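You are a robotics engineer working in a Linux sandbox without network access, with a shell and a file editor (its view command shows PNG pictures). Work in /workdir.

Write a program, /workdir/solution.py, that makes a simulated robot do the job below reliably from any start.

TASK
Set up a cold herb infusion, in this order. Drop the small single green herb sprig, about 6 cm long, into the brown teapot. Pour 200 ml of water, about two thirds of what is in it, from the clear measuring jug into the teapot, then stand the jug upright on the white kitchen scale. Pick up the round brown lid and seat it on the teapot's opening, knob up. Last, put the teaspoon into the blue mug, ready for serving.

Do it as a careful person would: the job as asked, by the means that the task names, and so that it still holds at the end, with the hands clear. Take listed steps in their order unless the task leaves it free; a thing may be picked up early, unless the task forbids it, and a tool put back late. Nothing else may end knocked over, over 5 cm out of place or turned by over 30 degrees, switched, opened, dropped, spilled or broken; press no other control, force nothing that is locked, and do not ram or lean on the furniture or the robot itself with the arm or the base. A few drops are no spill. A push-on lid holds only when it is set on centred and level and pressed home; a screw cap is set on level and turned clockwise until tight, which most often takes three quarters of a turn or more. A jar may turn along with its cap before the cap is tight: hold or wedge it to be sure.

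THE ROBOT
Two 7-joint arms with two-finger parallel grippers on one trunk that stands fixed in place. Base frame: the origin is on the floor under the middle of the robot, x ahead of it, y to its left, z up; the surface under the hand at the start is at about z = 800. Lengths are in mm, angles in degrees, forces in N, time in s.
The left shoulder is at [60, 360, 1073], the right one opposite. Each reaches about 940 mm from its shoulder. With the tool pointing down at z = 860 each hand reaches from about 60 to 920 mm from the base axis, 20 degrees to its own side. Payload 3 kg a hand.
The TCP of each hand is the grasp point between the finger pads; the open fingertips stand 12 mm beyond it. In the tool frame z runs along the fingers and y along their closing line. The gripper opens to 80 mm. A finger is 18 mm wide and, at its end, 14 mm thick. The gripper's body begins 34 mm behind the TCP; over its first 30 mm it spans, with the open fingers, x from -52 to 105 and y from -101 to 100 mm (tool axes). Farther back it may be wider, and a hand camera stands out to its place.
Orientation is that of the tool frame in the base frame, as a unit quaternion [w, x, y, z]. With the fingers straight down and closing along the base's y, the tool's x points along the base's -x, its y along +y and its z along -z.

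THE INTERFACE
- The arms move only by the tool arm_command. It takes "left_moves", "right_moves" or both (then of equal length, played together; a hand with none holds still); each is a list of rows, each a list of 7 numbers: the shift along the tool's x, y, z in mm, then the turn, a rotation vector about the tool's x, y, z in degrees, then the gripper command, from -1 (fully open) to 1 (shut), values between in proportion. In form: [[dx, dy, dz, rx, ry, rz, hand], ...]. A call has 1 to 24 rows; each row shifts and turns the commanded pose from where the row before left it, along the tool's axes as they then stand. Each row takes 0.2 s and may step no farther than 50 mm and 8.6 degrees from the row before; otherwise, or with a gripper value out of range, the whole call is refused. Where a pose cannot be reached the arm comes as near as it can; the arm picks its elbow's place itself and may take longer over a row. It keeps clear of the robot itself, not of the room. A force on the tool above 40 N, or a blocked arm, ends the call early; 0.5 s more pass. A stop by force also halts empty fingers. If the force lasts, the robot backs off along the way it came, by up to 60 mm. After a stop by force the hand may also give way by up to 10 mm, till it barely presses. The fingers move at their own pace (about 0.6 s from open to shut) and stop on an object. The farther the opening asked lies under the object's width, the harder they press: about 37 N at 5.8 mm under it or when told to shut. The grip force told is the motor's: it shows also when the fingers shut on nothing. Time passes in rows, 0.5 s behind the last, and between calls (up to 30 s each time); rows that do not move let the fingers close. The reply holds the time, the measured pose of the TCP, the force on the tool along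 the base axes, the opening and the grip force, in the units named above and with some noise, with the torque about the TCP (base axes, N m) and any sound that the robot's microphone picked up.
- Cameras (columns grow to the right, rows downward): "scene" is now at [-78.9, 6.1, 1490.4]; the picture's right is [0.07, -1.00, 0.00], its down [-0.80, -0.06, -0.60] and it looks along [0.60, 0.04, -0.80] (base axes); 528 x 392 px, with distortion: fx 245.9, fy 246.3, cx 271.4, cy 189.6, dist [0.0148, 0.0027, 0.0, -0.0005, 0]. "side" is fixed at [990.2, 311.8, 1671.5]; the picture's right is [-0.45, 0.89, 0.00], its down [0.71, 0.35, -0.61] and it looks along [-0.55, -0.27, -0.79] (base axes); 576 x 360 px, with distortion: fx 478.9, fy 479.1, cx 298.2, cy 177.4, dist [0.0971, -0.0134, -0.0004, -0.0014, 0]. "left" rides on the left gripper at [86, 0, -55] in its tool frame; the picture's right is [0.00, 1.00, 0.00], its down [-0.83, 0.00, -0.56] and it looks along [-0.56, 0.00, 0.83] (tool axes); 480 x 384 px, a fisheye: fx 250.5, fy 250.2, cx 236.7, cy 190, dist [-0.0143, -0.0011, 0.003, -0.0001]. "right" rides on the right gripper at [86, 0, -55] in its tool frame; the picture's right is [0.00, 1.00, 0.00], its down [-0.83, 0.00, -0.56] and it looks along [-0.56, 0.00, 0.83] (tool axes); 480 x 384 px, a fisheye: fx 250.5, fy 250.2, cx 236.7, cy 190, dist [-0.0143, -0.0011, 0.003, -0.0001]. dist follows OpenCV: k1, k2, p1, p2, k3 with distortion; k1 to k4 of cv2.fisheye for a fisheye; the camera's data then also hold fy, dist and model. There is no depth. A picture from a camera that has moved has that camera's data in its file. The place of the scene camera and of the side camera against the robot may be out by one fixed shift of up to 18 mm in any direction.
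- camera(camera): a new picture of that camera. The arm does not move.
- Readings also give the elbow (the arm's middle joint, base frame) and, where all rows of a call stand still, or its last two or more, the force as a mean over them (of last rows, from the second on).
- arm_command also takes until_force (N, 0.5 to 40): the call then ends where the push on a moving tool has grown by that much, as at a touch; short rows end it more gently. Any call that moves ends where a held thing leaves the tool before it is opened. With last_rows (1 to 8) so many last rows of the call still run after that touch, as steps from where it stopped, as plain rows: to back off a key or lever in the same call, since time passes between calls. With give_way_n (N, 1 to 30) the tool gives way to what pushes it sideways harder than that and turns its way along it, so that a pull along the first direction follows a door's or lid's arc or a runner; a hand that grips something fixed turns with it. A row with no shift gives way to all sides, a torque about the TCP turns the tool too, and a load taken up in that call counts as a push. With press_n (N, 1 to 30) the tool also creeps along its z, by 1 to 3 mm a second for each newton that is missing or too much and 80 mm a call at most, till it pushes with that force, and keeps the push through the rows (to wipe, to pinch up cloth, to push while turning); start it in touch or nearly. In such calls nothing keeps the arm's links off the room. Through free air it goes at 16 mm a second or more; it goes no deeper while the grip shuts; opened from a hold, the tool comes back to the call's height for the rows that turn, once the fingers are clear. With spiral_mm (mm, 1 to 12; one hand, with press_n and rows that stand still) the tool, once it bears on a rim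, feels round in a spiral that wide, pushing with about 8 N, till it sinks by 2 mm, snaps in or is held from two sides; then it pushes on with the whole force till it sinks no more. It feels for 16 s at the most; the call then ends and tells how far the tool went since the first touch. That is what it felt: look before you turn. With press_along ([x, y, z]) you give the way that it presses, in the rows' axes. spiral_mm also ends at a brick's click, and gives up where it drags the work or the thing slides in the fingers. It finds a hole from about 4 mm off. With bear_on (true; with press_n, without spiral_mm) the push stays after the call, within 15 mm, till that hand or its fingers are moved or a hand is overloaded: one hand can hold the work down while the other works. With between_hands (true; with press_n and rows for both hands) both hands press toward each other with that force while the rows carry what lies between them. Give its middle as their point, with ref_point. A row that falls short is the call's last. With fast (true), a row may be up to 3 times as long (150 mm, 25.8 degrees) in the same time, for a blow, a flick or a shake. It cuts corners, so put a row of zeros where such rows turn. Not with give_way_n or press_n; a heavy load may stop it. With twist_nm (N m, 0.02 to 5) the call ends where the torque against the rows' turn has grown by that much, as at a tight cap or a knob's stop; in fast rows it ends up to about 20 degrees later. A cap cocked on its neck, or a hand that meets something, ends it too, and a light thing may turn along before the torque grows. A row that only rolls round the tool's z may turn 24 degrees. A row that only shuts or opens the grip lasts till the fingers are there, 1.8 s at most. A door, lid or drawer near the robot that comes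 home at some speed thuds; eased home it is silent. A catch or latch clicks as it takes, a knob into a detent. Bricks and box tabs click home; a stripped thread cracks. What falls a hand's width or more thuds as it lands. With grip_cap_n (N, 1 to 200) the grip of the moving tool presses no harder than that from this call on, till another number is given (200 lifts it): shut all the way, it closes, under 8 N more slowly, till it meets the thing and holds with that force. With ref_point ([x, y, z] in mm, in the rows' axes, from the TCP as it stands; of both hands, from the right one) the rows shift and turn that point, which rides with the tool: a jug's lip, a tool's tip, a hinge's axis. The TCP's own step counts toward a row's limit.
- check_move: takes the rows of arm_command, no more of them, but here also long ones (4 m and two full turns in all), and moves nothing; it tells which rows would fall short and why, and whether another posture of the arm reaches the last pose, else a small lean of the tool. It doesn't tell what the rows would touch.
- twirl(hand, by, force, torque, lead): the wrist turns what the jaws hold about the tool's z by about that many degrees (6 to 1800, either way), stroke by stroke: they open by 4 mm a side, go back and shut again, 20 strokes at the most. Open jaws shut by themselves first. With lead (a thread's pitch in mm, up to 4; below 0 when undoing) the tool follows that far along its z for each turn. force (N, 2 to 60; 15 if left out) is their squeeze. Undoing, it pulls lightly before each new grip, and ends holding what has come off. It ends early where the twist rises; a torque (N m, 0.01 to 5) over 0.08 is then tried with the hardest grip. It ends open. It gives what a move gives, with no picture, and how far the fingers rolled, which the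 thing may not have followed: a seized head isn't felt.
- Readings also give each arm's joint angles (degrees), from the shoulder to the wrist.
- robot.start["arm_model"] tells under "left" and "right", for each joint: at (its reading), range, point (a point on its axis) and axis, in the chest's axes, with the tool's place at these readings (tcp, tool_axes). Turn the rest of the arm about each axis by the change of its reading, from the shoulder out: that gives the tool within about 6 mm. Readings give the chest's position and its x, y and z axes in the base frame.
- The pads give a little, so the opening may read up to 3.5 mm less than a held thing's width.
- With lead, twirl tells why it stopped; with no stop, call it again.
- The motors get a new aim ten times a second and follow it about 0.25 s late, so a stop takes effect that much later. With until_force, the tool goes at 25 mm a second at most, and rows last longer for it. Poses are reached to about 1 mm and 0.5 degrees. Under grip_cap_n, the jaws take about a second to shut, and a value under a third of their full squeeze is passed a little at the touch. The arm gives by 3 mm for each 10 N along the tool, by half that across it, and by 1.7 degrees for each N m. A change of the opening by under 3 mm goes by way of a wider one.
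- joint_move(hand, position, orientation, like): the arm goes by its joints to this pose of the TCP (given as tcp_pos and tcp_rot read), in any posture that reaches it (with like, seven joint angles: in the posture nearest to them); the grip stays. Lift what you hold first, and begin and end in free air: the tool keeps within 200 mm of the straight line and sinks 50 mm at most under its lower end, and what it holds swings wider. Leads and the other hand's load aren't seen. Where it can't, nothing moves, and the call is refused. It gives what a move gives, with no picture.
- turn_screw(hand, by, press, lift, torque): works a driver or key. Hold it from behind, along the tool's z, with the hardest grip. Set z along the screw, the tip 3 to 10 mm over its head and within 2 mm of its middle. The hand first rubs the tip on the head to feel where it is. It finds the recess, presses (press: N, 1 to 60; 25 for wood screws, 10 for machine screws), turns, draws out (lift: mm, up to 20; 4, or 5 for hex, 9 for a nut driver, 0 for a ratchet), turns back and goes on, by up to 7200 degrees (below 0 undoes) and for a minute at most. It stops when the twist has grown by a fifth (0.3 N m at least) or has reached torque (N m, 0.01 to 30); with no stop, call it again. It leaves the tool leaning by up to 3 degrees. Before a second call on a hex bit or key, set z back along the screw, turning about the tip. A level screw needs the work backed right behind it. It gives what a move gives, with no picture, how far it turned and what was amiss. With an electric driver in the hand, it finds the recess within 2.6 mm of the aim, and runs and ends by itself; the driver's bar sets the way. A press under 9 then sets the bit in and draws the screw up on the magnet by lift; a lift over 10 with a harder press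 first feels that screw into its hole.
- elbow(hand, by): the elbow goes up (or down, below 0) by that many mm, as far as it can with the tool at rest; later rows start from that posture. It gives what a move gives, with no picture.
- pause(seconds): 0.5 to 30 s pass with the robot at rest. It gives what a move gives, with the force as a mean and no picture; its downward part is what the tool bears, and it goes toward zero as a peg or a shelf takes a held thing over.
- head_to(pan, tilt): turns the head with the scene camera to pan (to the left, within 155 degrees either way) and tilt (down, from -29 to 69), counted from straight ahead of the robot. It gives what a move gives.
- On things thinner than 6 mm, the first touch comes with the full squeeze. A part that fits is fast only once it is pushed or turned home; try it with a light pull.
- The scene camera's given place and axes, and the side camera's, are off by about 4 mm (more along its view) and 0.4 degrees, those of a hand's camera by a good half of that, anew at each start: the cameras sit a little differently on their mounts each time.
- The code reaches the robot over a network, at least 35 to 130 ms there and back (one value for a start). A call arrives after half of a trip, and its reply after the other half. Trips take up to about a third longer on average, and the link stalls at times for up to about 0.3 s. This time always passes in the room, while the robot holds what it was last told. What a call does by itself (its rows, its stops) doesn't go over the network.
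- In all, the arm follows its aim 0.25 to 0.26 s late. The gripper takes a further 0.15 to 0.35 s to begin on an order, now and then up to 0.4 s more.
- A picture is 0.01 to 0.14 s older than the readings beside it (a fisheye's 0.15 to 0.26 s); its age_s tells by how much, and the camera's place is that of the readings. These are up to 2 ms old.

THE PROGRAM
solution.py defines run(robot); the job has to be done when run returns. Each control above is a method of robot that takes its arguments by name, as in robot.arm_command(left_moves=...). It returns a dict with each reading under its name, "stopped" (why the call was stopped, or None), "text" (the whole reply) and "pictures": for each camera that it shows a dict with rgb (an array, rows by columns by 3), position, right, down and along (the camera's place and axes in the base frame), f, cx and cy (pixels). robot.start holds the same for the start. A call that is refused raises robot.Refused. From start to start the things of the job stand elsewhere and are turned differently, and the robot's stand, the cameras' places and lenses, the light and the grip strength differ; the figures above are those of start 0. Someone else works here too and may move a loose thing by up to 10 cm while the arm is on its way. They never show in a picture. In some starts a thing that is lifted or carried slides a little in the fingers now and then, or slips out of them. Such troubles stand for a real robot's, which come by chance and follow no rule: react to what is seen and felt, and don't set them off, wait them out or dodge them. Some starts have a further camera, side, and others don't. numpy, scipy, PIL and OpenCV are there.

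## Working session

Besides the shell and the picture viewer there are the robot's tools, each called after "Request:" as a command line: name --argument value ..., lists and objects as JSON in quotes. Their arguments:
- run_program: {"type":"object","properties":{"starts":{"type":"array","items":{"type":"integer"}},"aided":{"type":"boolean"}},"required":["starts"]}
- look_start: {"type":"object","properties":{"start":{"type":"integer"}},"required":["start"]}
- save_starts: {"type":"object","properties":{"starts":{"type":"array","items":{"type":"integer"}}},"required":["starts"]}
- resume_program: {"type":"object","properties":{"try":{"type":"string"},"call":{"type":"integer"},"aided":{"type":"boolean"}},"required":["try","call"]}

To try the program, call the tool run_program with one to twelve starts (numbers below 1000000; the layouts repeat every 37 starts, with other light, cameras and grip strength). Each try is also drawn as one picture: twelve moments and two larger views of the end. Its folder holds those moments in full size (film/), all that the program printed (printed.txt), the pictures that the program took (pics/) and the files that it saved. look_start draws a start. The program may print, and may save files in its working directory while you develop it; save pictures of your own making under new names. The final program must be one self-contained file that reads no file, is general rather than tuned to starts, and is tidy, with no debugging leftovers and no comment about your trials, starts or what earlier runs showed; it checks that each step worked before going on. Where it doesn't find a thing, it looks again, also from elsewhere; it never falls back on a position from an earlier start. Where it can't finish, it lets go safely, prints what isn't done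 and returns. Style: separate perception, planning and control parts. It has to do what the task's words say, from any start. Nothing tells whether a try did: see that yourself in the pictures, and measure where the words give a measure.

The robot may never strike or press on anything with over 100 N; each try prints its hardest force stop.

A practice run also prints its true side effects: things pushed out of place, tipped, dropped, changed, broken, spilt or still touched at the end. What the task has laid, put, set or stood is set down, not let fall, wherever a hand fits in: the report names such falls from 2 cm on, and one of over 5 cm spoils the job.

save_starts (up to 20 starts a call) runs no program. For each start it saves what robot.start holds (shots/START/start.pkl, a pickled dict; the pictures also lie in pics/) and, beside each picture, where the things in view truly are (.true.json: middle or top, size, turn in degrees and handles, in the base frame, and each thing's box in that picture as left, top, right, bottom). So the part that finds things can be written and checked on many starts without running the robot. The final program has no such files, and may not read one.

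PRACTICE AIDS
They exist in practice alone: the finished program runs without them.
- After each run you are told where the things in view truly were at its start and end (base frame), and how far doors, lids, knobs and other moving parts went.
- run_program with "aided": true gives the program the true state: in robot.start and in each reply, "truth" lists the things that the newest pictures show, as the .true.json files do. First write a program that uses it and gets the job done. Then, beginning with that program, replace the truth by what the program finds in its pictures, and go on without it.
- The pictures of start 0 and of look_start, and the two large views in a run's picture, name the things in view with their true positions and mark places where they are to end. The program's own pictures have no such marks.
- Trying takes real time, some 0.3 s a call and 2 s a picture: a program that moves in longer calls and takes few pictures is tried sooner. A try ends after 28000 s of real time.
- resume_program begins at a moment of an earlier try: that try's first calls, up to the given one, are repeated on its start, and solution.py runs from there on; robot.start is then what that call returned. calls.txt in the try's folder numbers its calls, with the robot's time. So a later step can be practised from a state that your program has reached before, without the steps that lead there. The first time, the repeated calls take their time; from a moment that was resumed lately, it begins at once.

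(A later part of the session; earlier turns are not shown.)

View /workdir/dev/v.png

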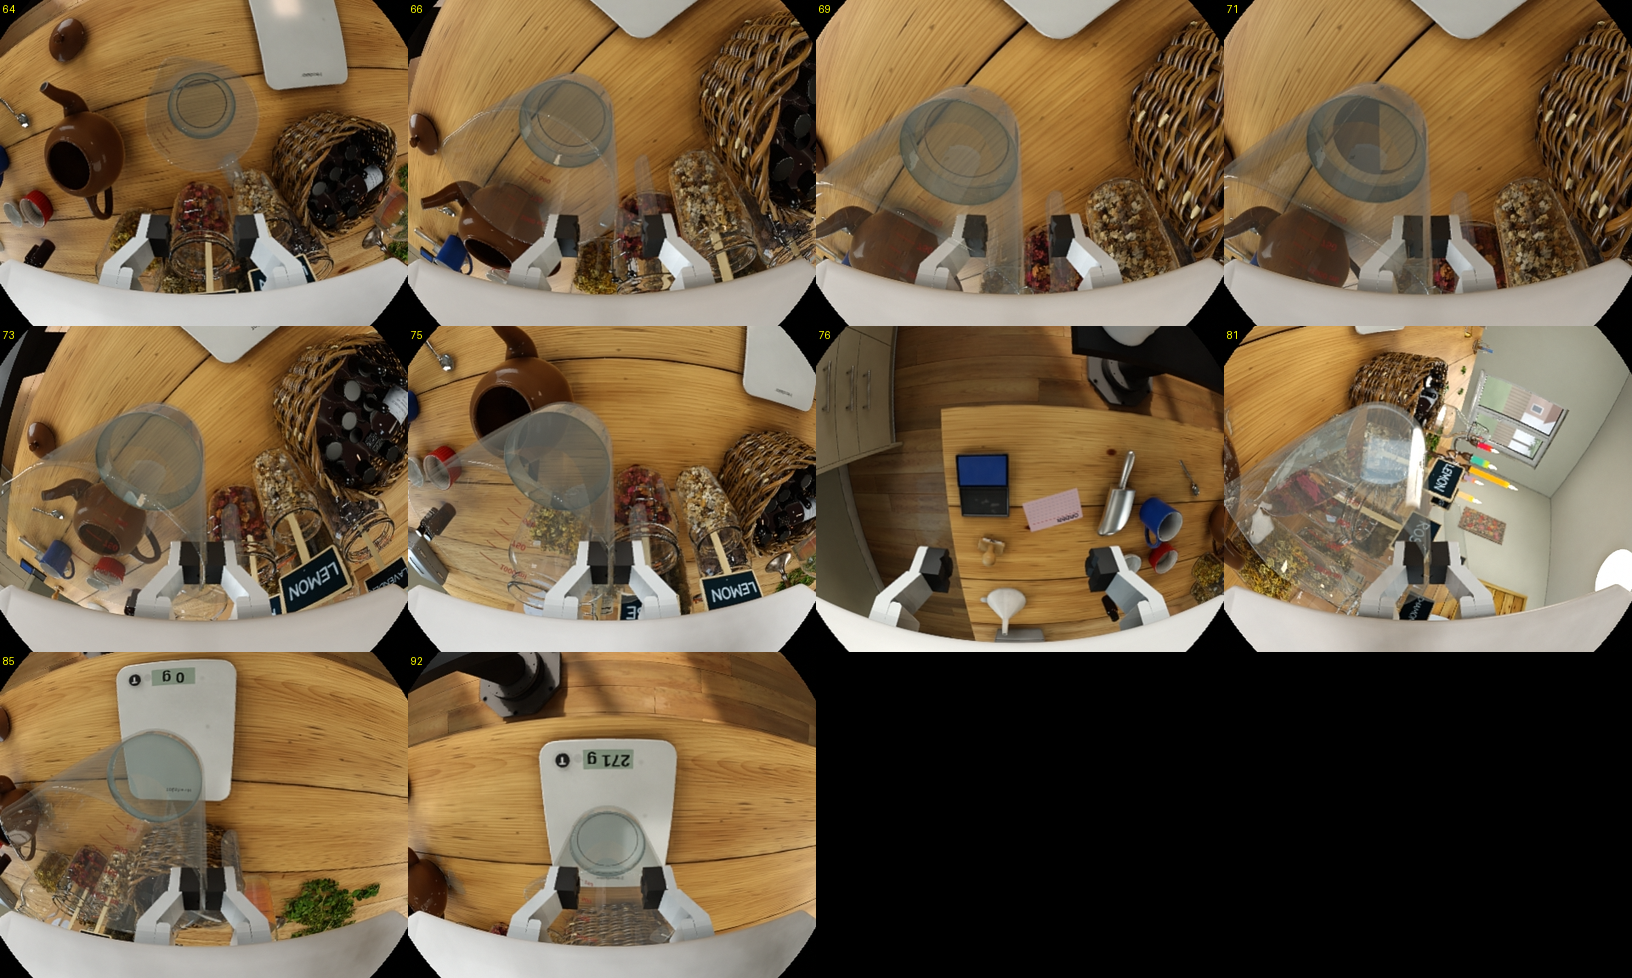

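```bash
cd /workdir/dev; ls -la . src; cat build.sh; cat src/a_geometry.py
```

```text
.:
total 2860
drwxr-xr-x 3 agent agent    4096 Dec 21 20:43 .
drwxr-xr-x 8 agent agent    4096 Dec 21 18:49 ..
-rw-r--r-- 1 agent agent    1357 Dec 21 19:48 aided_stub.py
-rwxr-xr-x 1 agent agent     429 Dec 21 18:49 build.sh
-rw-r--r-- 1 agent agent    1381 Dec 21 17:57 cam.py
-rw-r--r-- 1 agent agent     323 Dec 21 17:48 common.py
-rw-r--r-- 1 agent agent     174 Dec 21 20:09 data.py
-rw-r--r-- 1 agent agent     858 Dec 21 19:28 e1.py
-rwxr-xr-x 1 agent agent     227 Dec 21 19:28 exp.sh
-rw-r--r-- 1 agent agent    2171 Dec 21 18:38 kin0.py
-rw-r--r-- 1 agent agent    2248 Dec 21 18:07 lib0.py
-rw-r--r-- 1 agent agent    2442 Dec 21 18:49 logger.py
-rw-r--r-- 1 agent agent    2581 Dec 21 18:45 plan_test.py
-rw-r--r-- 1 agent agent     802 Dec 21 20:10 pt.py
-rw-r--r-- 1 agent agent     774 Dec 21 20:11 pt2.py
-rw-r--r-- 1 agent agent     663 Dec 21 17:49 sheet.py
-rw-r--r-- 1 agent agent    1184 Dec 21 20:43 sp.py
drwxr-xr-x 2 agent agent    4096 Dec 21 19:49 src
-rw-r--r-- 1 agent agent     597 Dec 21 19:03 tr.py
-rw-r--r-- 1 agent agent 2088123 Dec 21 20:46 v.png
-rw-r--r-- 1 agent agent  756867 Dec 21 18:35 v2.png

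src:
total 60
drwxr-xr-x 2 agent agent  4096 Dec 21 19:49 .
drwxr-xr-x 3 agent agent  4096 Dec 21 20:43 ..
-rw-r--r-- 1 agent agent  5291 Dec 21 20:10 a_geometry.py
-rw-r--r-- 1 agent agent 20642 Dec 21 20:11 c_planning.py
-rw-r--r-- 1 agent agent 19700 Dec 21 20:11 d_control.py
#!/bin/bash
cd /workdir/dev
case $1 in
 aided) cat src/a_geometry.py aided_stub.py src/c_planning.py src/d_control.py logger.py > ../solution.py;;
 dev) cat src/a_geometry.py src/b_perception.py src/c_planning.py src/d_control.py logger.py > ../solution.py;;
 final) cat src/a_geometry.py src/b_perception.py src/c_planning.py src/d_control.py > ../solution.py;;
esac
python3 -m py_compile ../solution.py && wc -l ../solution.py
"""Sets up a cold herb infusion: sprig, water, lid, spoon.

The file has four parts: geometry (poses and the shapes of the things), perception (finding the
things in the hand cameras' pictures), planning (grasps and paths that are in reach and clear) and
control (moving the arms and checking each step). Lengths are in mm, angles in degrees.
"""
from collections import namedtuple
from itertools import product

import cv2
import numpy as np
from scipy import ndimage, optimize
from scipy.spatial.transform import Rotation

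# ======================================================================================
# Geometry
# ======================================================================================

TABLE_Z = 800.0
X, Y, Z = np.eye(3)
DOWN = np.diag([-1.0, 1.0, -1.0])       # tool axes with the fingers pointing straight down
HAND_CAMERA = np.array([86.0, 0.0, -55.0])
FINGERTIP = 12.0

# Shapes of the things; heights count from the surface that they stand on.
POT_HEIGHT, POT_MOUTH = 119.0, 39.0
JUG_HEIGHT, JUG_RIM, JUG_FOOT, JUG_WALL_SLOPE = 145.0, 58.5, 48.0, 4.0
JUG_LIP = np.array([-72.0, 0.0, 142.0])  # jug axes: x towards the handle, z up
LID_RADIUS, LID_EDGE_HEIGHT, LID_HEIGHT, KNOB_WIDTH = 42.5, 12.0, 40.0, 18.0
LID_SEAT_HEIGHT = 109.5                  # of the lid's underside when it sits on the teapot
MUG_HEIGHT, MUG_RADIUS, MUG_FLOOR = 95.0, 39.0, 6.0
SCALE_HEIGHT = 18.0
SPRIG_LENGTH, SPRIG_WIDTH = 61.0, 29.0
SPOON_TIP = 70.0                         # from the spoon's middle to either end
# Along the spoon: distance from its middle, half width and height.
SPOON_PROFILE = np.array([(-68, 2.5, 2.5), (-62, 4.3, 2), (-50, 4, 2), (-30, 3.3, 5), (0, 2.2, 10), (20, 2, 13),
                          (25, 5, 12), (31, 10.5, 11), (40, 14, 10), (50, 14.3, 9), (60, 11.5, 8), (67, 6.5, 7),
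                          (70, 1, 6.5)])

# Each thing as upright cylinders: (offset along its yaw, offset across, radius, height).
BULK = {
    "teapot": [(0, 0, 70, 85), (0, 0, 60, 108), (0, 0, 47, 119), (-78, 0, 18, 70),
               (-100, 0, 14, 100), (-119, 0, 11, 119), (80, 0, 11, 102), (98, 0, 11, 102),
               (113, 0, 11, 92)],
    "jug": [(0, 0, 60, 145), (-58, 0, 15, 145), (70, 0, 13, 139), (88, 0, 14, 136)],
    "lid": [(0, 0, 43, 22), (0, 0, 11, 40)],
    "mug": [(0, 0, 39, 95), (48, 0, 10, 88), (66, 0, 11, 82)],
    "scale": [(a, b, 52, 19) for a in (-65, 0, 65) for b in (-40, 40)],
    "sprig": [(-15, 0, 16, 12), (15, 0, 16, 12)],
    "spoon": [(a, 0, 9, 14) for a in range(-64, 30, 15)] + [(38, 0, 16, 12), (55, 0, 16, 12)],
}


class Thing(namedtuple("Thing", "x y yaw z", defaults=(0.0, TABLE_Z))):
    """Where a thing stands. The yaw points to the handle (teapot, jug, mug), to the bowl (spoon),
    along the stem (sprig) or away from the display (scale)."""

    def point(self, local):
        """Base-frame position of points given in the thing's own axes."""
        return np.asarray(local, float) @ turn(Z, self.yaw).T + [self.x, self.y, self.z]

    def distance_to(self, other):
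        return float(np.hypot(self.x - other.x, self.y - other.y))


def turn(axis, degrees):
    return Rotation.from_rotvec(np.radians(degrees) * np.asarray(axis, float)).as_matrix()


def heading(degrees):
    """Horizontal unit vector(s) at the given azimuth."""
    angle = np.radians(degrees)
    return np.stack([np.cos(angle), np.sin(angle), np.zeros_like(angle)], -1)


def wrap(degrees):
    return (degrees + 180.0) % 360.0 - 180.0


# A pose is a vector of 7: the TCP's position, a spin about the vertical that is not wrapped (so that
# a path knows which way round the wrist goes) and a lean from straight down as a rotation vector.
# Poses are interpolated linearly.

def make_pose(position, spin, axes=None):
    if axes is None:
        return np.array([*position, spin, 0.0, 0.0, 0.0])
    lean = Rotation.from_matrix(turn(Z, -spin) @ axes @ DOWN).as_rotvec(degrees=True)
    return np.array([*position, spin, *lean])


def tool_axes(poses):
    flat = np.reshape(poses, (-1, 7))
    rotation = (Rotation.from_euler("z", flat[:, 3:4], degrees=True)
                * Rotation.from_rotvec(flat[:, 4:], degrees=True))
    return (rotation.as_matrix() @ DOWN).reshape(*np.shape(poses)[:-1], 3, 3)


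def spin_of(axes, near):
    """The spin, within half a turn of near, that leaves the least lean for these tool axes."""
    spin = np.degrees(np.arctan2(-axes[1, 0] - axes[0, 1], axes[1, 1] - axes[0, 0]))
    return near + wrap(spin - near)


def shifted(pose, shift):
    return pose + np.r_[shift, np.zeros(4)]


def at_height(pose, z):
    return shifted(pose, (z - pose[2]) * Z)


def subdivide(paths, step, turn_step):
    """Poses along paths (..., keys, 7) at most step and turn_step apart, without the first key."""
    parts = []
    for k in range(paths.shape[-2] - 1):
        start = paths[..., k:k + 1, :]
        change = paths[..., k + 1:k + 2, :] - start
        shift = np.linalg.norm(change[..., :3], axis=-1).max()
        swing = (np.abs(change[..., 3]) + np.linalg.norm(change[..., 4:], axis=-1)).max()
        count = int(max(1, np.ceil(shift / step), np.ceil(swing / turn_step)))
        parts.append(start + change * (np.arange(1, count + 1) / count)[:, None])
    return np.concatenate(parts, axis=-2)
```

```bash
cd /workdir/dev; cat src/c_planning.py
```

```text
# ======================================================================================
# Planning
# ======================================================================================

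TRAVEL_Z = TABLE_Z + 200        # TCP height at which the fingers pass over all of the job's things
ELBOW_STRAIGHT = 27.0           # reading of the fourth joint at full stretch
GOOD_MARGIN, LEAST_MARGIN = 18.0, 2.0   # distance from the joint limits
DEXTERITY_DEGREES = 500.0       # turns the arm's manipulability into such a distance
TIP_GAP = 2.2                   # the fingertips close this far above the table


class Chain:
    """Kinematics of one arm. Like the robot, it follows a path with the least joint motion."""

    def __init__(self, model, chest, chest_axes):
        self.zero = np.array(model["at"])
        self.limits = np.array(model["range"])
        self.limits[3, 0] = ELBOW_STRAIGHT
        self.points = np.array(model["point"]) @ chest_axes + chest
        axes = np.array(model["axis"]) @ chest_axes
        self.axes = axes / np.linalg.norm(axes, axis=1, keepdims=True)
        self.tcp = np.array(model["tcp"]) @ chest_axes + chest
        self.tool = (np.array(model["tool_axes"]) @ chest_axes).T

    def forward(self, joints):
        """TCP position, tool axes and each joint's point and axis, for postures (n, 7)."""
        rotation, shift = np.tile(np.eye(3), (len(joints), 1, 1)), np.zeros((len(joints), 3))
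        points, axes = [], []
        for point, axis, angle in zip(self.points, self.axes, (joints - self.zero).T):
            points.append(rotation @ point + shift)
            axes.append(rotation @ axis)
            rotation = rotation @ Rotation.from_rotvec(angle[:, None] * axis, degrees=True).as_matrix()
            shift = points[-1] - rotation @ point
        return rotation @ self.tcp + shift, rotation @ self.tool, np.stack(points, 1), np.stack(axes, 1)

    def follow(self, joints, poses):
        """Tracks paths (n, m, 7). Returns each path's least distance from a joint limit or a singular
        posture (negative if it is out of reach), the joints' points at every pose, and the last postures."""
        joints = np.tile(np.asarray(joints, float), (len(poses), 1))
        margin, trace = np.full(len(poses), np.inf), []
        for goal, goal_axes in zip(poses[..., :3].swapaxes(0, 1), tool_axes(poses).swapaxes(0, 1)):
            for _ in range(3):
                tcp, tool, points, axes = self.forward(joints)
                twist = Rotation.from_matrix(goal_axes @ tool.swapaxes(1, 2)).as_rotvec()
                error = np.hstack([(goal - tcp) / 1000, twist])
                jacobian = np.concatenate([np.cross(axes, (tcp[:, None] - points) / 1000), axes], 2)
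                gram = jacobian.swapaxes(1, 2) @ jacobian + 1e-4 * np.eye(6)
                step = (jacobian @ np.linalg.solve(gram, error[..., None]))[..., 0]
                joints += np.clip(np.degrees(step), -25, 25)
            room = np.minimum(joints - self.limits[:, 0], self.limits[:, 1] - joints).min(1)
            room = np.minimum(room, DEXTERITY_DEGREES * np.sqrt(np.linalg.det(gram)))
            missed = np.linalg.norm(goal - tcp, axis=1)
            margin = np.minimum(margin, np.where(missed > 10, np.minimum(room, -missed), room))
            trace.append(points)
        return margin, np.stack(trace, 1), joints


def grid_points(xs, ys, zs):
    return np.array(list(product(xs, ys, zs)), float)


HAND_BODY = np.vstack([
    grid_points((-21, 0, 21), np.linspace(-101, 101, 15), (-35,)),
    grid_points((-27, 27), np.linspace(-103, 103, 11), (-68,)),
    grid_points((-32, 32), np.linspace(-104, 104, 9), (-110,)),
    grid_points((-52,), (-18, 0, 18), (-46, -82)),
    grid_points((55,), (0,), (-78,)),
    grid_points((76, 94, 110), (-18, 0, 18), (-52, -80)),
    *[48 * heading(np.arange(0, 360, 45)) + z * Z for z in (-140, -190)],
])
JUG_BODY = np.vstack([
    *[np.interp(z, (0, JUG_HEIGHT), (JUG_FOOT, JUG_RIM)) * heading(np.arange(0, 360, 20)) + z * Z
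      for z in np.linspace(0, JUG_HEIGHT, 6)],
    [JUG_LIP, (0, 0, 0), (100, 0, 30), (101, 0, 80), (100, 0, 130)],
])


def finger_points(opening):
    return np.vstack([grid_points((-9, 9), (-opening / 2 - out, opening / 2 + out), (z,))
                      for out, z in ((14, FINGERTIP), (17, -6), (27, -25))])


class Obstacles:
    """Distances to the known things, to the clutter and to any further upright cylinders."""

    def __init__(self, things, clutter, without=(), posts=()):
        self.clutter = clutter
        self.cylinders = [(*thing.point((along, across, height)), radius)
                          for name, thing in things.items() if name not in without
                          for along, across, radius, height in BULK[name]] + list(posts)

    def distance(self, points):
        points = points.astype(np.float32)
        nearest = self.clutter.distance(points)
        for x, y, top, radius in np.float32(self.cylinders):
            beside = np.hypot(points[..., 0] - x, points[..., 1] - y) - radius
            above = points[..., 2] - top
            apart = np.hypot(np.maximum(beside, 0), np.maximum(above, 0))
            nearest = np.minimum(nearest, apart + np.minimum(np.maximum(beside, above), 0))
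        return nearest

    def clearance(self, poses, points):
        """Least distance of points that ride with the tool, (k, 3) or (n, k, 3), on paths (n, m, 7)."""
        points = np.broadcast_to(points, (len(poses), *np.shape(points)[-2:]))
        placed = points[:, None] @ tool_axes(poses).swapaxes(-1, -2) + poses[..., None, :3]
        return self.distance(placed).min(axis=(1, 2))


Rating = namedtuple("Rating", "margin clearance")


def rate(arm, paths, obstacles, opening):
    """Joint margin and clearance of the arm on each path (n, keys, 7), starting where it is now."""
    paths = np.asarray(paths)
    poses = subdivide(np.concatenate([np.tile(arm.aim, (len(paths), 1, 1)), paths], 1), 60, 20)
    margin, joints, _ = arm.chain.follow(arm.joints, poses)
    clearance = np.full(len(paths), -np.inf)
    ok = margin >= LEAST_MARGIN
    if ok.any():
        poses, wrist, elbow = poses[ok], joints[ok][:, :, 5], joints[ok][:, :, 3]
        forearm = np.stack([wrist + share * (elbow - wrist) for share in (0, 0.25, 0.5)], 2)
        lowest = (poses[..., 2:3] + tool_axes(poses)[..., 2, :] @ HAND_BODY.T).min(axis=(1, 2))
        clearance[ok] = np.min([obstacles.clearance(poses, np.vstack([HAND_BODY, finger_points(opening)])),
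                                obstacles.distance(forearm).min(axis=(1, 2)) - 80,
                                2 * (lowest - TABLE_Z)], axis=0)
    return Rating(margin, clearance)


def merit(rating, good_clearance):
    """At most 2, for a path with plenty of room; it falls ever faster as room runs out."""
    shortfall = (np.clip(1 - rating.margin / GOOD_MARGIN, 0, None) ** 2 / 2
                 + np.clip(1 - rating.clearance / good_clearance, 0, None) ** 2 * 2)
    return np.where(rating.margin >= LEAST_MARGIN, 2 - shortfall, -np.inf)


def spins_like(spin, period=360):
    """All spins that equal the given one, up to the period, and that a wrist might reach."""
    return np.arange((spin + 290) % period - 290, 290, period)


def viewpoint(arm, target, distance, off_vertical=8.0, azimuth=None):
    """Pose from which the hand camera sees the target in the free middle of its picture."""
    if azimuth is None:
        away = np.asarray(target) - arm.chain.points[0]
        azimuth = np.degrees(np.arctan2(away[1], away[0]))
    axes = turn(Z, azimuth) @ turn(Y, 20 - off_vertical) @ DOWN
    sight = turn(Z, azimuth) @ turn(Y, -off_vertical) @ -Z
    return make_pose(target - distance * sight - axes @ HAND_CAMERA, azimuth, axes)


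# A grasp of a thing on the table. hover is the pose high above it; local is the tool's place and axes
# in the thing's own axes.
Grasp = namedtuple("Grasp", "arm pose opening merit clearance")


def best_grasp(arms, obstacles, options, opening, good_clearance=22.0):
    """The best of the options (pose, penalty) for any of the arms, approached from above."""
    paths = np.array([[at_height(pose, TRAVEL_Z + 40), at_height(pose, TRAVEL_Z), pose] for pose, _ in options])
    penalties = np.array([penalty for _, penalty in options])
    best = None
    for arm in arms:
        rating = rate(arm, paths, obstacles, opening)
        stretch = np.linalg.norm(paths[:, -1, :3] - arm.chain.points[0], axis=1)
        merits = merit(rating, good_clearance) - penalties - np.abs(paths[:, -1, 3] - arm.aim[3]) / 3000 - stretch / 5000
        k = int(np.argmax(merits))
        if np.isfinite(merits[k]) and (best is None or merits[k] > best.merit):
            best = Grasp(arm, paths[k, -1], opening, merits[k], rating.clearance[k])
    return best


def plan_sprig_grasp(arms, obstacles, sprig):
    place = sprig.point((0, 0, FINGERTIP + TIP_GAP))
    options = [(make_pose(place, spin), (skew / 70) ** 2)
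               for skew in range(-75, 90, 15) for spin in spins_like(sprig.yaw + skew, 180)]
    grasp = best_grasp(arms, obstacles, options, opening=60)
    if grasp and abs(np.sin(np.radians(grasp.pose[3] - sprig.yaw))) > 0.4:
        return grasp._replace(opening=76)
    return grasp


def plan_lid_grasp(arms, obstacles, lid):
    place = lid.point((0, 0, LID_HEIGHT - 2))
    return best_grasp(arms, obstacles, [(make_pose(place, spin), 0) for spin in range(-210, 211, 15)], opening=44)


def plan_pot_approach(arm, obstacles, pot, low_z):
    """Spin with which the hand can look at the teapot's mouth from above and then reach down to it."""
    spins = np.arange(-180, 181, 15)
    paths = [[pot_lookout(pot, spin), make_pose((pot.x, pot.y, TRAVEL_Z), spin),
              make_pose((pot.x, pot.y, low_z), spin)] for spin in spins]
    merits = merit(rate(arm, paths, obstacles, 20), 40) - np.abs(spins - arm.aim[3]) / 3000
    return spins[np.argmax(merits)] if np.isfinite(merits.max()) else None


def pot_lookout(pot, spin):
    """Pose from which the camera sees the whole mouth past whatever the fingers hold."""
    return make_pose(np.array([pot.x, pot.y, TRAVEL_Z + 15]) + 52 * heading(spin), spin)


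# ---- Pouring -------------------------------------------------------------------------
# The handle lets the full jug swivel between the pads, so the hand pinches the jug's wall just beside
# the handle, far above the water and opposite the spout.

PINCH_BESIDE_HANDLE, PINCH_RADIUS, PINCH_HEIGHT, PINCH_OPENING = 28.0, 55.6, 114.0, 34.0
CARRY_Z = TABLE_Z + POT_HEIGHT + 25     # height of the jug's foot on its way
POUR_TILTS = (0.0, 20.0, 40.0, 55.0, 65.0, 80.0)
LIP_BEHIND = 10.0                       # the lip stays this far behind the middle of the mouth
LIP_ABOVE = (167.0, 128.0, 76.0, 42.0, 29.0, 19.0)          # its height over the mouth at those tilts


class JugHold:
    """One of the four ways to pinch the jug: either side of the handle, either way round."""

    def __init__(self, side, facing):
        self.side, self.facing = side, facing
        azimuth = side * PINCH_BESIDE_HANDLE
        self.spin = azimuth + facing * 90
        self.place = PINCH_RADIUS * heading(azimuth) + PINCH_HEIGHT * Z
        self.axes = turn(heading(azimuth + 90), JUG_WALL_SLOPE) @ turn(Z, self.spin) @ DOWN
        # Tipping halfway between the spout and the point opposite the pinch keeps the spout lowest
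        # and halves the twist between the pads.
        self.flow = -heading(azimuth / 2)

    def jug_points(self):
        return (JUG_BODY - self.place) @ self.axes

    def upright(self, foot, yaw):
        """Tool pose for the jug standing with its foot's middle at the given place."""
        return make_pose(foot + turn(Z, yaw) @ self.place, yaw + self.spin, turn(Z, yaw) @ self.axes)

    def pouring(self, pot, yaw, tilt):
        """Tool pose for the jug tipped by tilt with its lip over the teapot's mouth."""
        jug_axes = turn(Z, yaw) @ turn(np.cross(Z, self.flow), tilt)
        lip = (pot.point((0, 0, POT_HEIGHT + np.interp(tilt, POUR_TILTS, LIP_ABOVE)))
               - LIP_BEHIND * turn(Z, yaw) @ self.flow)
        return make_pose(lip + jug_axes @ (self.place - JUG_LIP), yaw + self.spin, jug_axes @ self.axes)

    def tilt(self, pose):
        return float(np.degrees(np.arccos(min(1, (tool_axes(pose) @ self.axes.T)[2, 2]))))

    def pouring_path(self, pot, yaw):
        return [self.pouring(pot, yaw, tilt) for tilt in POUR_TILTS]


def rate_with_jug(arm, paths, holds, obstacles, carried):
    """Like rate, also for the jug itself between the keys given by the slice carried."""
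    paths = np.array(paths)
    margin, clearance = rate(arm, paths, obstacles, PINCH_OPENING)
    ok = np.isfinite(clearance)
    if ok.any():
        points = np.array([hold.jug_points() for hold in holds])[ok]
        # The jug is meant to come close to the teapot, so its distances count double.
        clearance[ok] = np.minimum(clearance[ok], 2 * obstacles.clearance(subdivide(paths[ok, carried], 50, 20), points))
    return Rating(margin, clearance)


Pour = namedtuple("Pour", "hold grasp_yaw pour_yaw margin clearance")


def plan_pour(arm, obstacles, jug, pot):
    """Chooses the pinch together with the side of the teapot to pour from."""
    foot = jug.point((0, 0, 0))
    options, paths = [], []
    for hold in (JugHold(side, facing) for side, facing in product((1, -1), repeat=2)):
        for grasp_yaw in spins_like(jug.yaw + hold.spin) - hold.spin:
            grasp = hold.upright(foot, grasp_yaw)
            approach = [at_height(grasp, TRAVEL_Z + 60), grasp, shifted(grasp, (CARRY_Z - jug.z) * Z)]
            if rate(arm, [approach], obstacles, PINCH_OPENING).margin[0] < LEAST_MARGIN:
                continue
            for pour_yaw in np.arange(-240, 241, 12) - hold.spin:
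                options.append((hold, grasp_yaw, pour_yaw))
                paths.append(approach + hold.pouring_path(pot, pour_yaw))
    if not options:
        return None
    rating = rate_with_jug(arm, paths, [option[0] for option in options], obstacles, slice(2, None))
    merits = merit(rating, 36) - np.array([abs(a - b) for _, a, b in options]) / 2500
    k = int(np.argmax(merits))
    return Pour(*options[k], rating.margin[k], rating.clearance[k]) if np.isfinite(merits[k]) else None


def plan_pour_yaw(arm, obstacles, hold, pot):
    """Chooses anew the side to pour from, with the jug already in the hand."""
    yaws = np.arange(-240, 241, 12) - hold.spin
    rating = rate_with_jug(arm, [[arm.aim] + hold.pouring_path(pot, yaw) for yaw in yaws],
                           [hold] * len(yaws), obstacles, slice(None))
    merits = merit(rating, 36) - np.abs(yaws + hold.spin - arm.aim[3]) / 2500
    return yaws[np.argmax(merits)] if np.isfinite(merits.max()) else None


def plan_jug_stand(arm, obstacles, hold, foot, display=None):
    """Yaw with which to stand the held jug at foot; the handle is kept off the scale's display."""
    yaws = np.arange(-240, 241, 12) - hold.spin
    paths = [[arm.aim, hold.upright(np.r_[foot[:2], CARRY_Z], yaw), hold.upright(foot, yaw)] for yaw in yaws]
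    merits = merit(rate_with_jug(arm, paths, [hold] * len(yaws), obstacles, slice(None)), 36)
    merits -= np.abs(yaws + hold.spin - arm.aim[3]) / 2500
    if display is not None:
        merits -= 0.3 * (np.abs(wrap(yaws - display)) < 45)
    return yaws[np.argmax(merits)] if np.isfinite(merits.max()) else None


def water_left(hold, tilt):
    """Millilitres that stay in the jug when it is tipped by tilt."""
    floor, wall = 3.0, 2.0
    up = np.cos(np.radians(tilt)) * Z - np.sin(np.radians(tilt)) * hold.flow
    heights = np.arange(floor + 0.5, JUG_HEIGHT)
    radii = np.interp(heights, (0, JUG_HEIGHT), (JUG_FOOT, JUG_RIM)) - wall
    chord = np.clip((heights * up[2] - JUG_LIP @ up) / (radii * np.sin(np.radians(tilt))), -1, 1)
    return float(np.sum(radii ** 2 * (np.arccos(chord) - chord * np.sqrt(1 - chord ** 2)))) / 1000


def tilt_leaving(hold, millilitres):
    return optimize.brentq(lambda tilt: water_left(hold, tilt) - millilitres, 20, 89)


# ---- The spoon -----------------------------------------------------------------------

SPOON_OPENING = 26.0


def spoon_grip(spoon, along, pitch, spin):
    """Tool pose with the fingertips astride the spoon, along mm from its middle. With a positive pitch
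    the fingers point towards the bowl."""
    axes = turn(Z, spoon.yaw) @ turn(Y, -pitch) @ turn(Z, spin - spoon.yaw) @ DOWN
    depth = -(finger_points(0) @ axes[2]).min()
    tips = spoon.point((along, 0, 0)) - 8 * axes[:, 2] * (1, 1, 0)
    gap = np.clip(np.interp(along - 5, *SPOON_PROFILE[:, ::2].T) - 4, -1, TIP_GAP)
    return make_pose(tips + (depth + gap) * Z, spin, axes)


def plan_serving_grasp(arms, obstacles, spoon):
    """A slanted grasp of the handle, from which the spoon can be stood in the mug."""
    options = [(spoon_grip(spoon, along, pitch, spin), abs(pitch - 30) / 50 + abs(along + 15) / 50)
               for along, (pitch, facing) in product((-22, -15), ((14, 180), (22, 180), (30, 180), (36, 180), (14, 0), (20, 0)))
               for spin in spins_like(spoon.yaw + facing)]
    return best_grasp(arms, obstacles, options, SPOON_OPENING, good_clearance=18)


def plan_shifting_grasp(arms, obstacles, spoon):
    """Any grasp that lifts a spoon out of a tight place."""
    options = [(spoon_grip(spoon, along, pitch, spin), (skew / 45) ** 2 + (pitch / 70) ** 2 + (along / 60) ** 2)
               for along, pitch, skew in product((-55, -35, -15, 0, 12, 46), (-30, -15, 0, 15, 30), (-30, -15, 0, 15, 30))
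               for spin in spins_like(spoon.yaw + skew, 180)]
    return best_grasp(arms, obstacles, options, opening=44, good_clearance=18)


def held_pose(place, axes, hold_place, hold_axes, near_spin):
    """Tool pose that puts a held thing at place with the given axes."""
    tool = axes @ hold_axes
    return make_pose(place + axes @ hold_place, spin_of(tool, near_spin), tool)


def plan_spoon_rest(arm, obstacles, hold_place, hold_axes, region):
    """Pose that lays the held spoon on a free part of the table, turned for the serving grasp."""
    spots = grid_points(np.arange(region[0], region[1], 25), np.arange(region[2], region[3], 25), (TABLE_Z + 5,))
    room = obstacles.distance(spots)
    spots = spots[np.argsort(-np.minimum(room, 150) + 0.02 * np.linalg.norm(spots - arm.aim[:3], axis=1))[:12]]
    paths, penalties = [], []
    for spot, yaw in product(spots, range(0, 360, 30)):
        spoon = Thing(spot[0], spot[1], yaw)
        rest = held_pose(spoon.point((0, 0, 0)), turn(Z, yaw), hold_place, hold_axes, arm.aim[3])
        again = spoon_grip(spoon, -15, 30, rest[3] + wrap(yaw + 180 - rest[3]))
        paths.append([at_height(rest, TRAVEL_Z), rest, at_height(rest, TRAVEL_Z), at_height(again, TRAVEL_Z), again])
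        penalties.append(-min(obstacles.distance(spoon.point(np.outer((-70, 0, 70), X) + 5 * Z)).min(), 60) / 60)
    merits = merit(rate(arm, paths, obstacles, 44), 30) - penalties
    return paths[np.argmax(merits)][1] if np.isfinite(merits.max()) else None


def spoon_in_mug(mug, azimuth, lean, hold_place, hold_axes, near_spin):
    """Tool pose with the spoon's bowl on the mug's floor and its handle leaning towards azimuth."""
    axes = turn(Z, azimuth + 180) @ turn(Y, 90 - lean)
    tip = mug.point((0, 0, MUG_FLOOR + 4)) - (MUG_HEIGHT / 2 * np.tan(np.radians(lean)) - 2) * heading(azimuth)
    return held_pose(tip - SPOON_TIP * axes[:, 0], axes, hold_place, hold_axes, near_spin)


def plan_spoon_stand(arm, obstacles, mug, hold_place, hold_axes):
    """Azimuth, lean and spin with which to lower the held spoon into the mug."""
    options, paths = [], []
    for azimuth, lean in product(range(0, 360, 15), (15, 22)):
        pose = spoon_in_mug(mug, azimuth, lean, hold_place, hold_axes, 0)
        for spin in spins_like(pose[3]):
            low = pose + (spin - pose[3]) * np.eye(7)[3]
            options.append((azimuth, lean, spin))
            paths.append([shifted(low, (MUG_HEIGHT + 50) * Z), low])
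    margin, clearance = rate(arm, paths, obstacles, SPOON_OPENING)
    # The fingers reach into the mug, but the rest of the hand has to stay clear of it.
    over_mug = Obstacles({"mug": mug}, obstacles.clutter).clearance(np.array(paths), HAND_BODY)
    clearance = np.minimum(clearance, 2 * over_mug)
    merits = merit(Rating(margin, clearance), 24)
    merits -= np.array([abs(spin - arm.aim[3]) / 2500 + (22 - lean) / 60 for _, lean, spin in options])
    best = np.argmax(merits)
    return options[best] if clearance[best] > 0 and np.isfinite(merits[best]) else None
```

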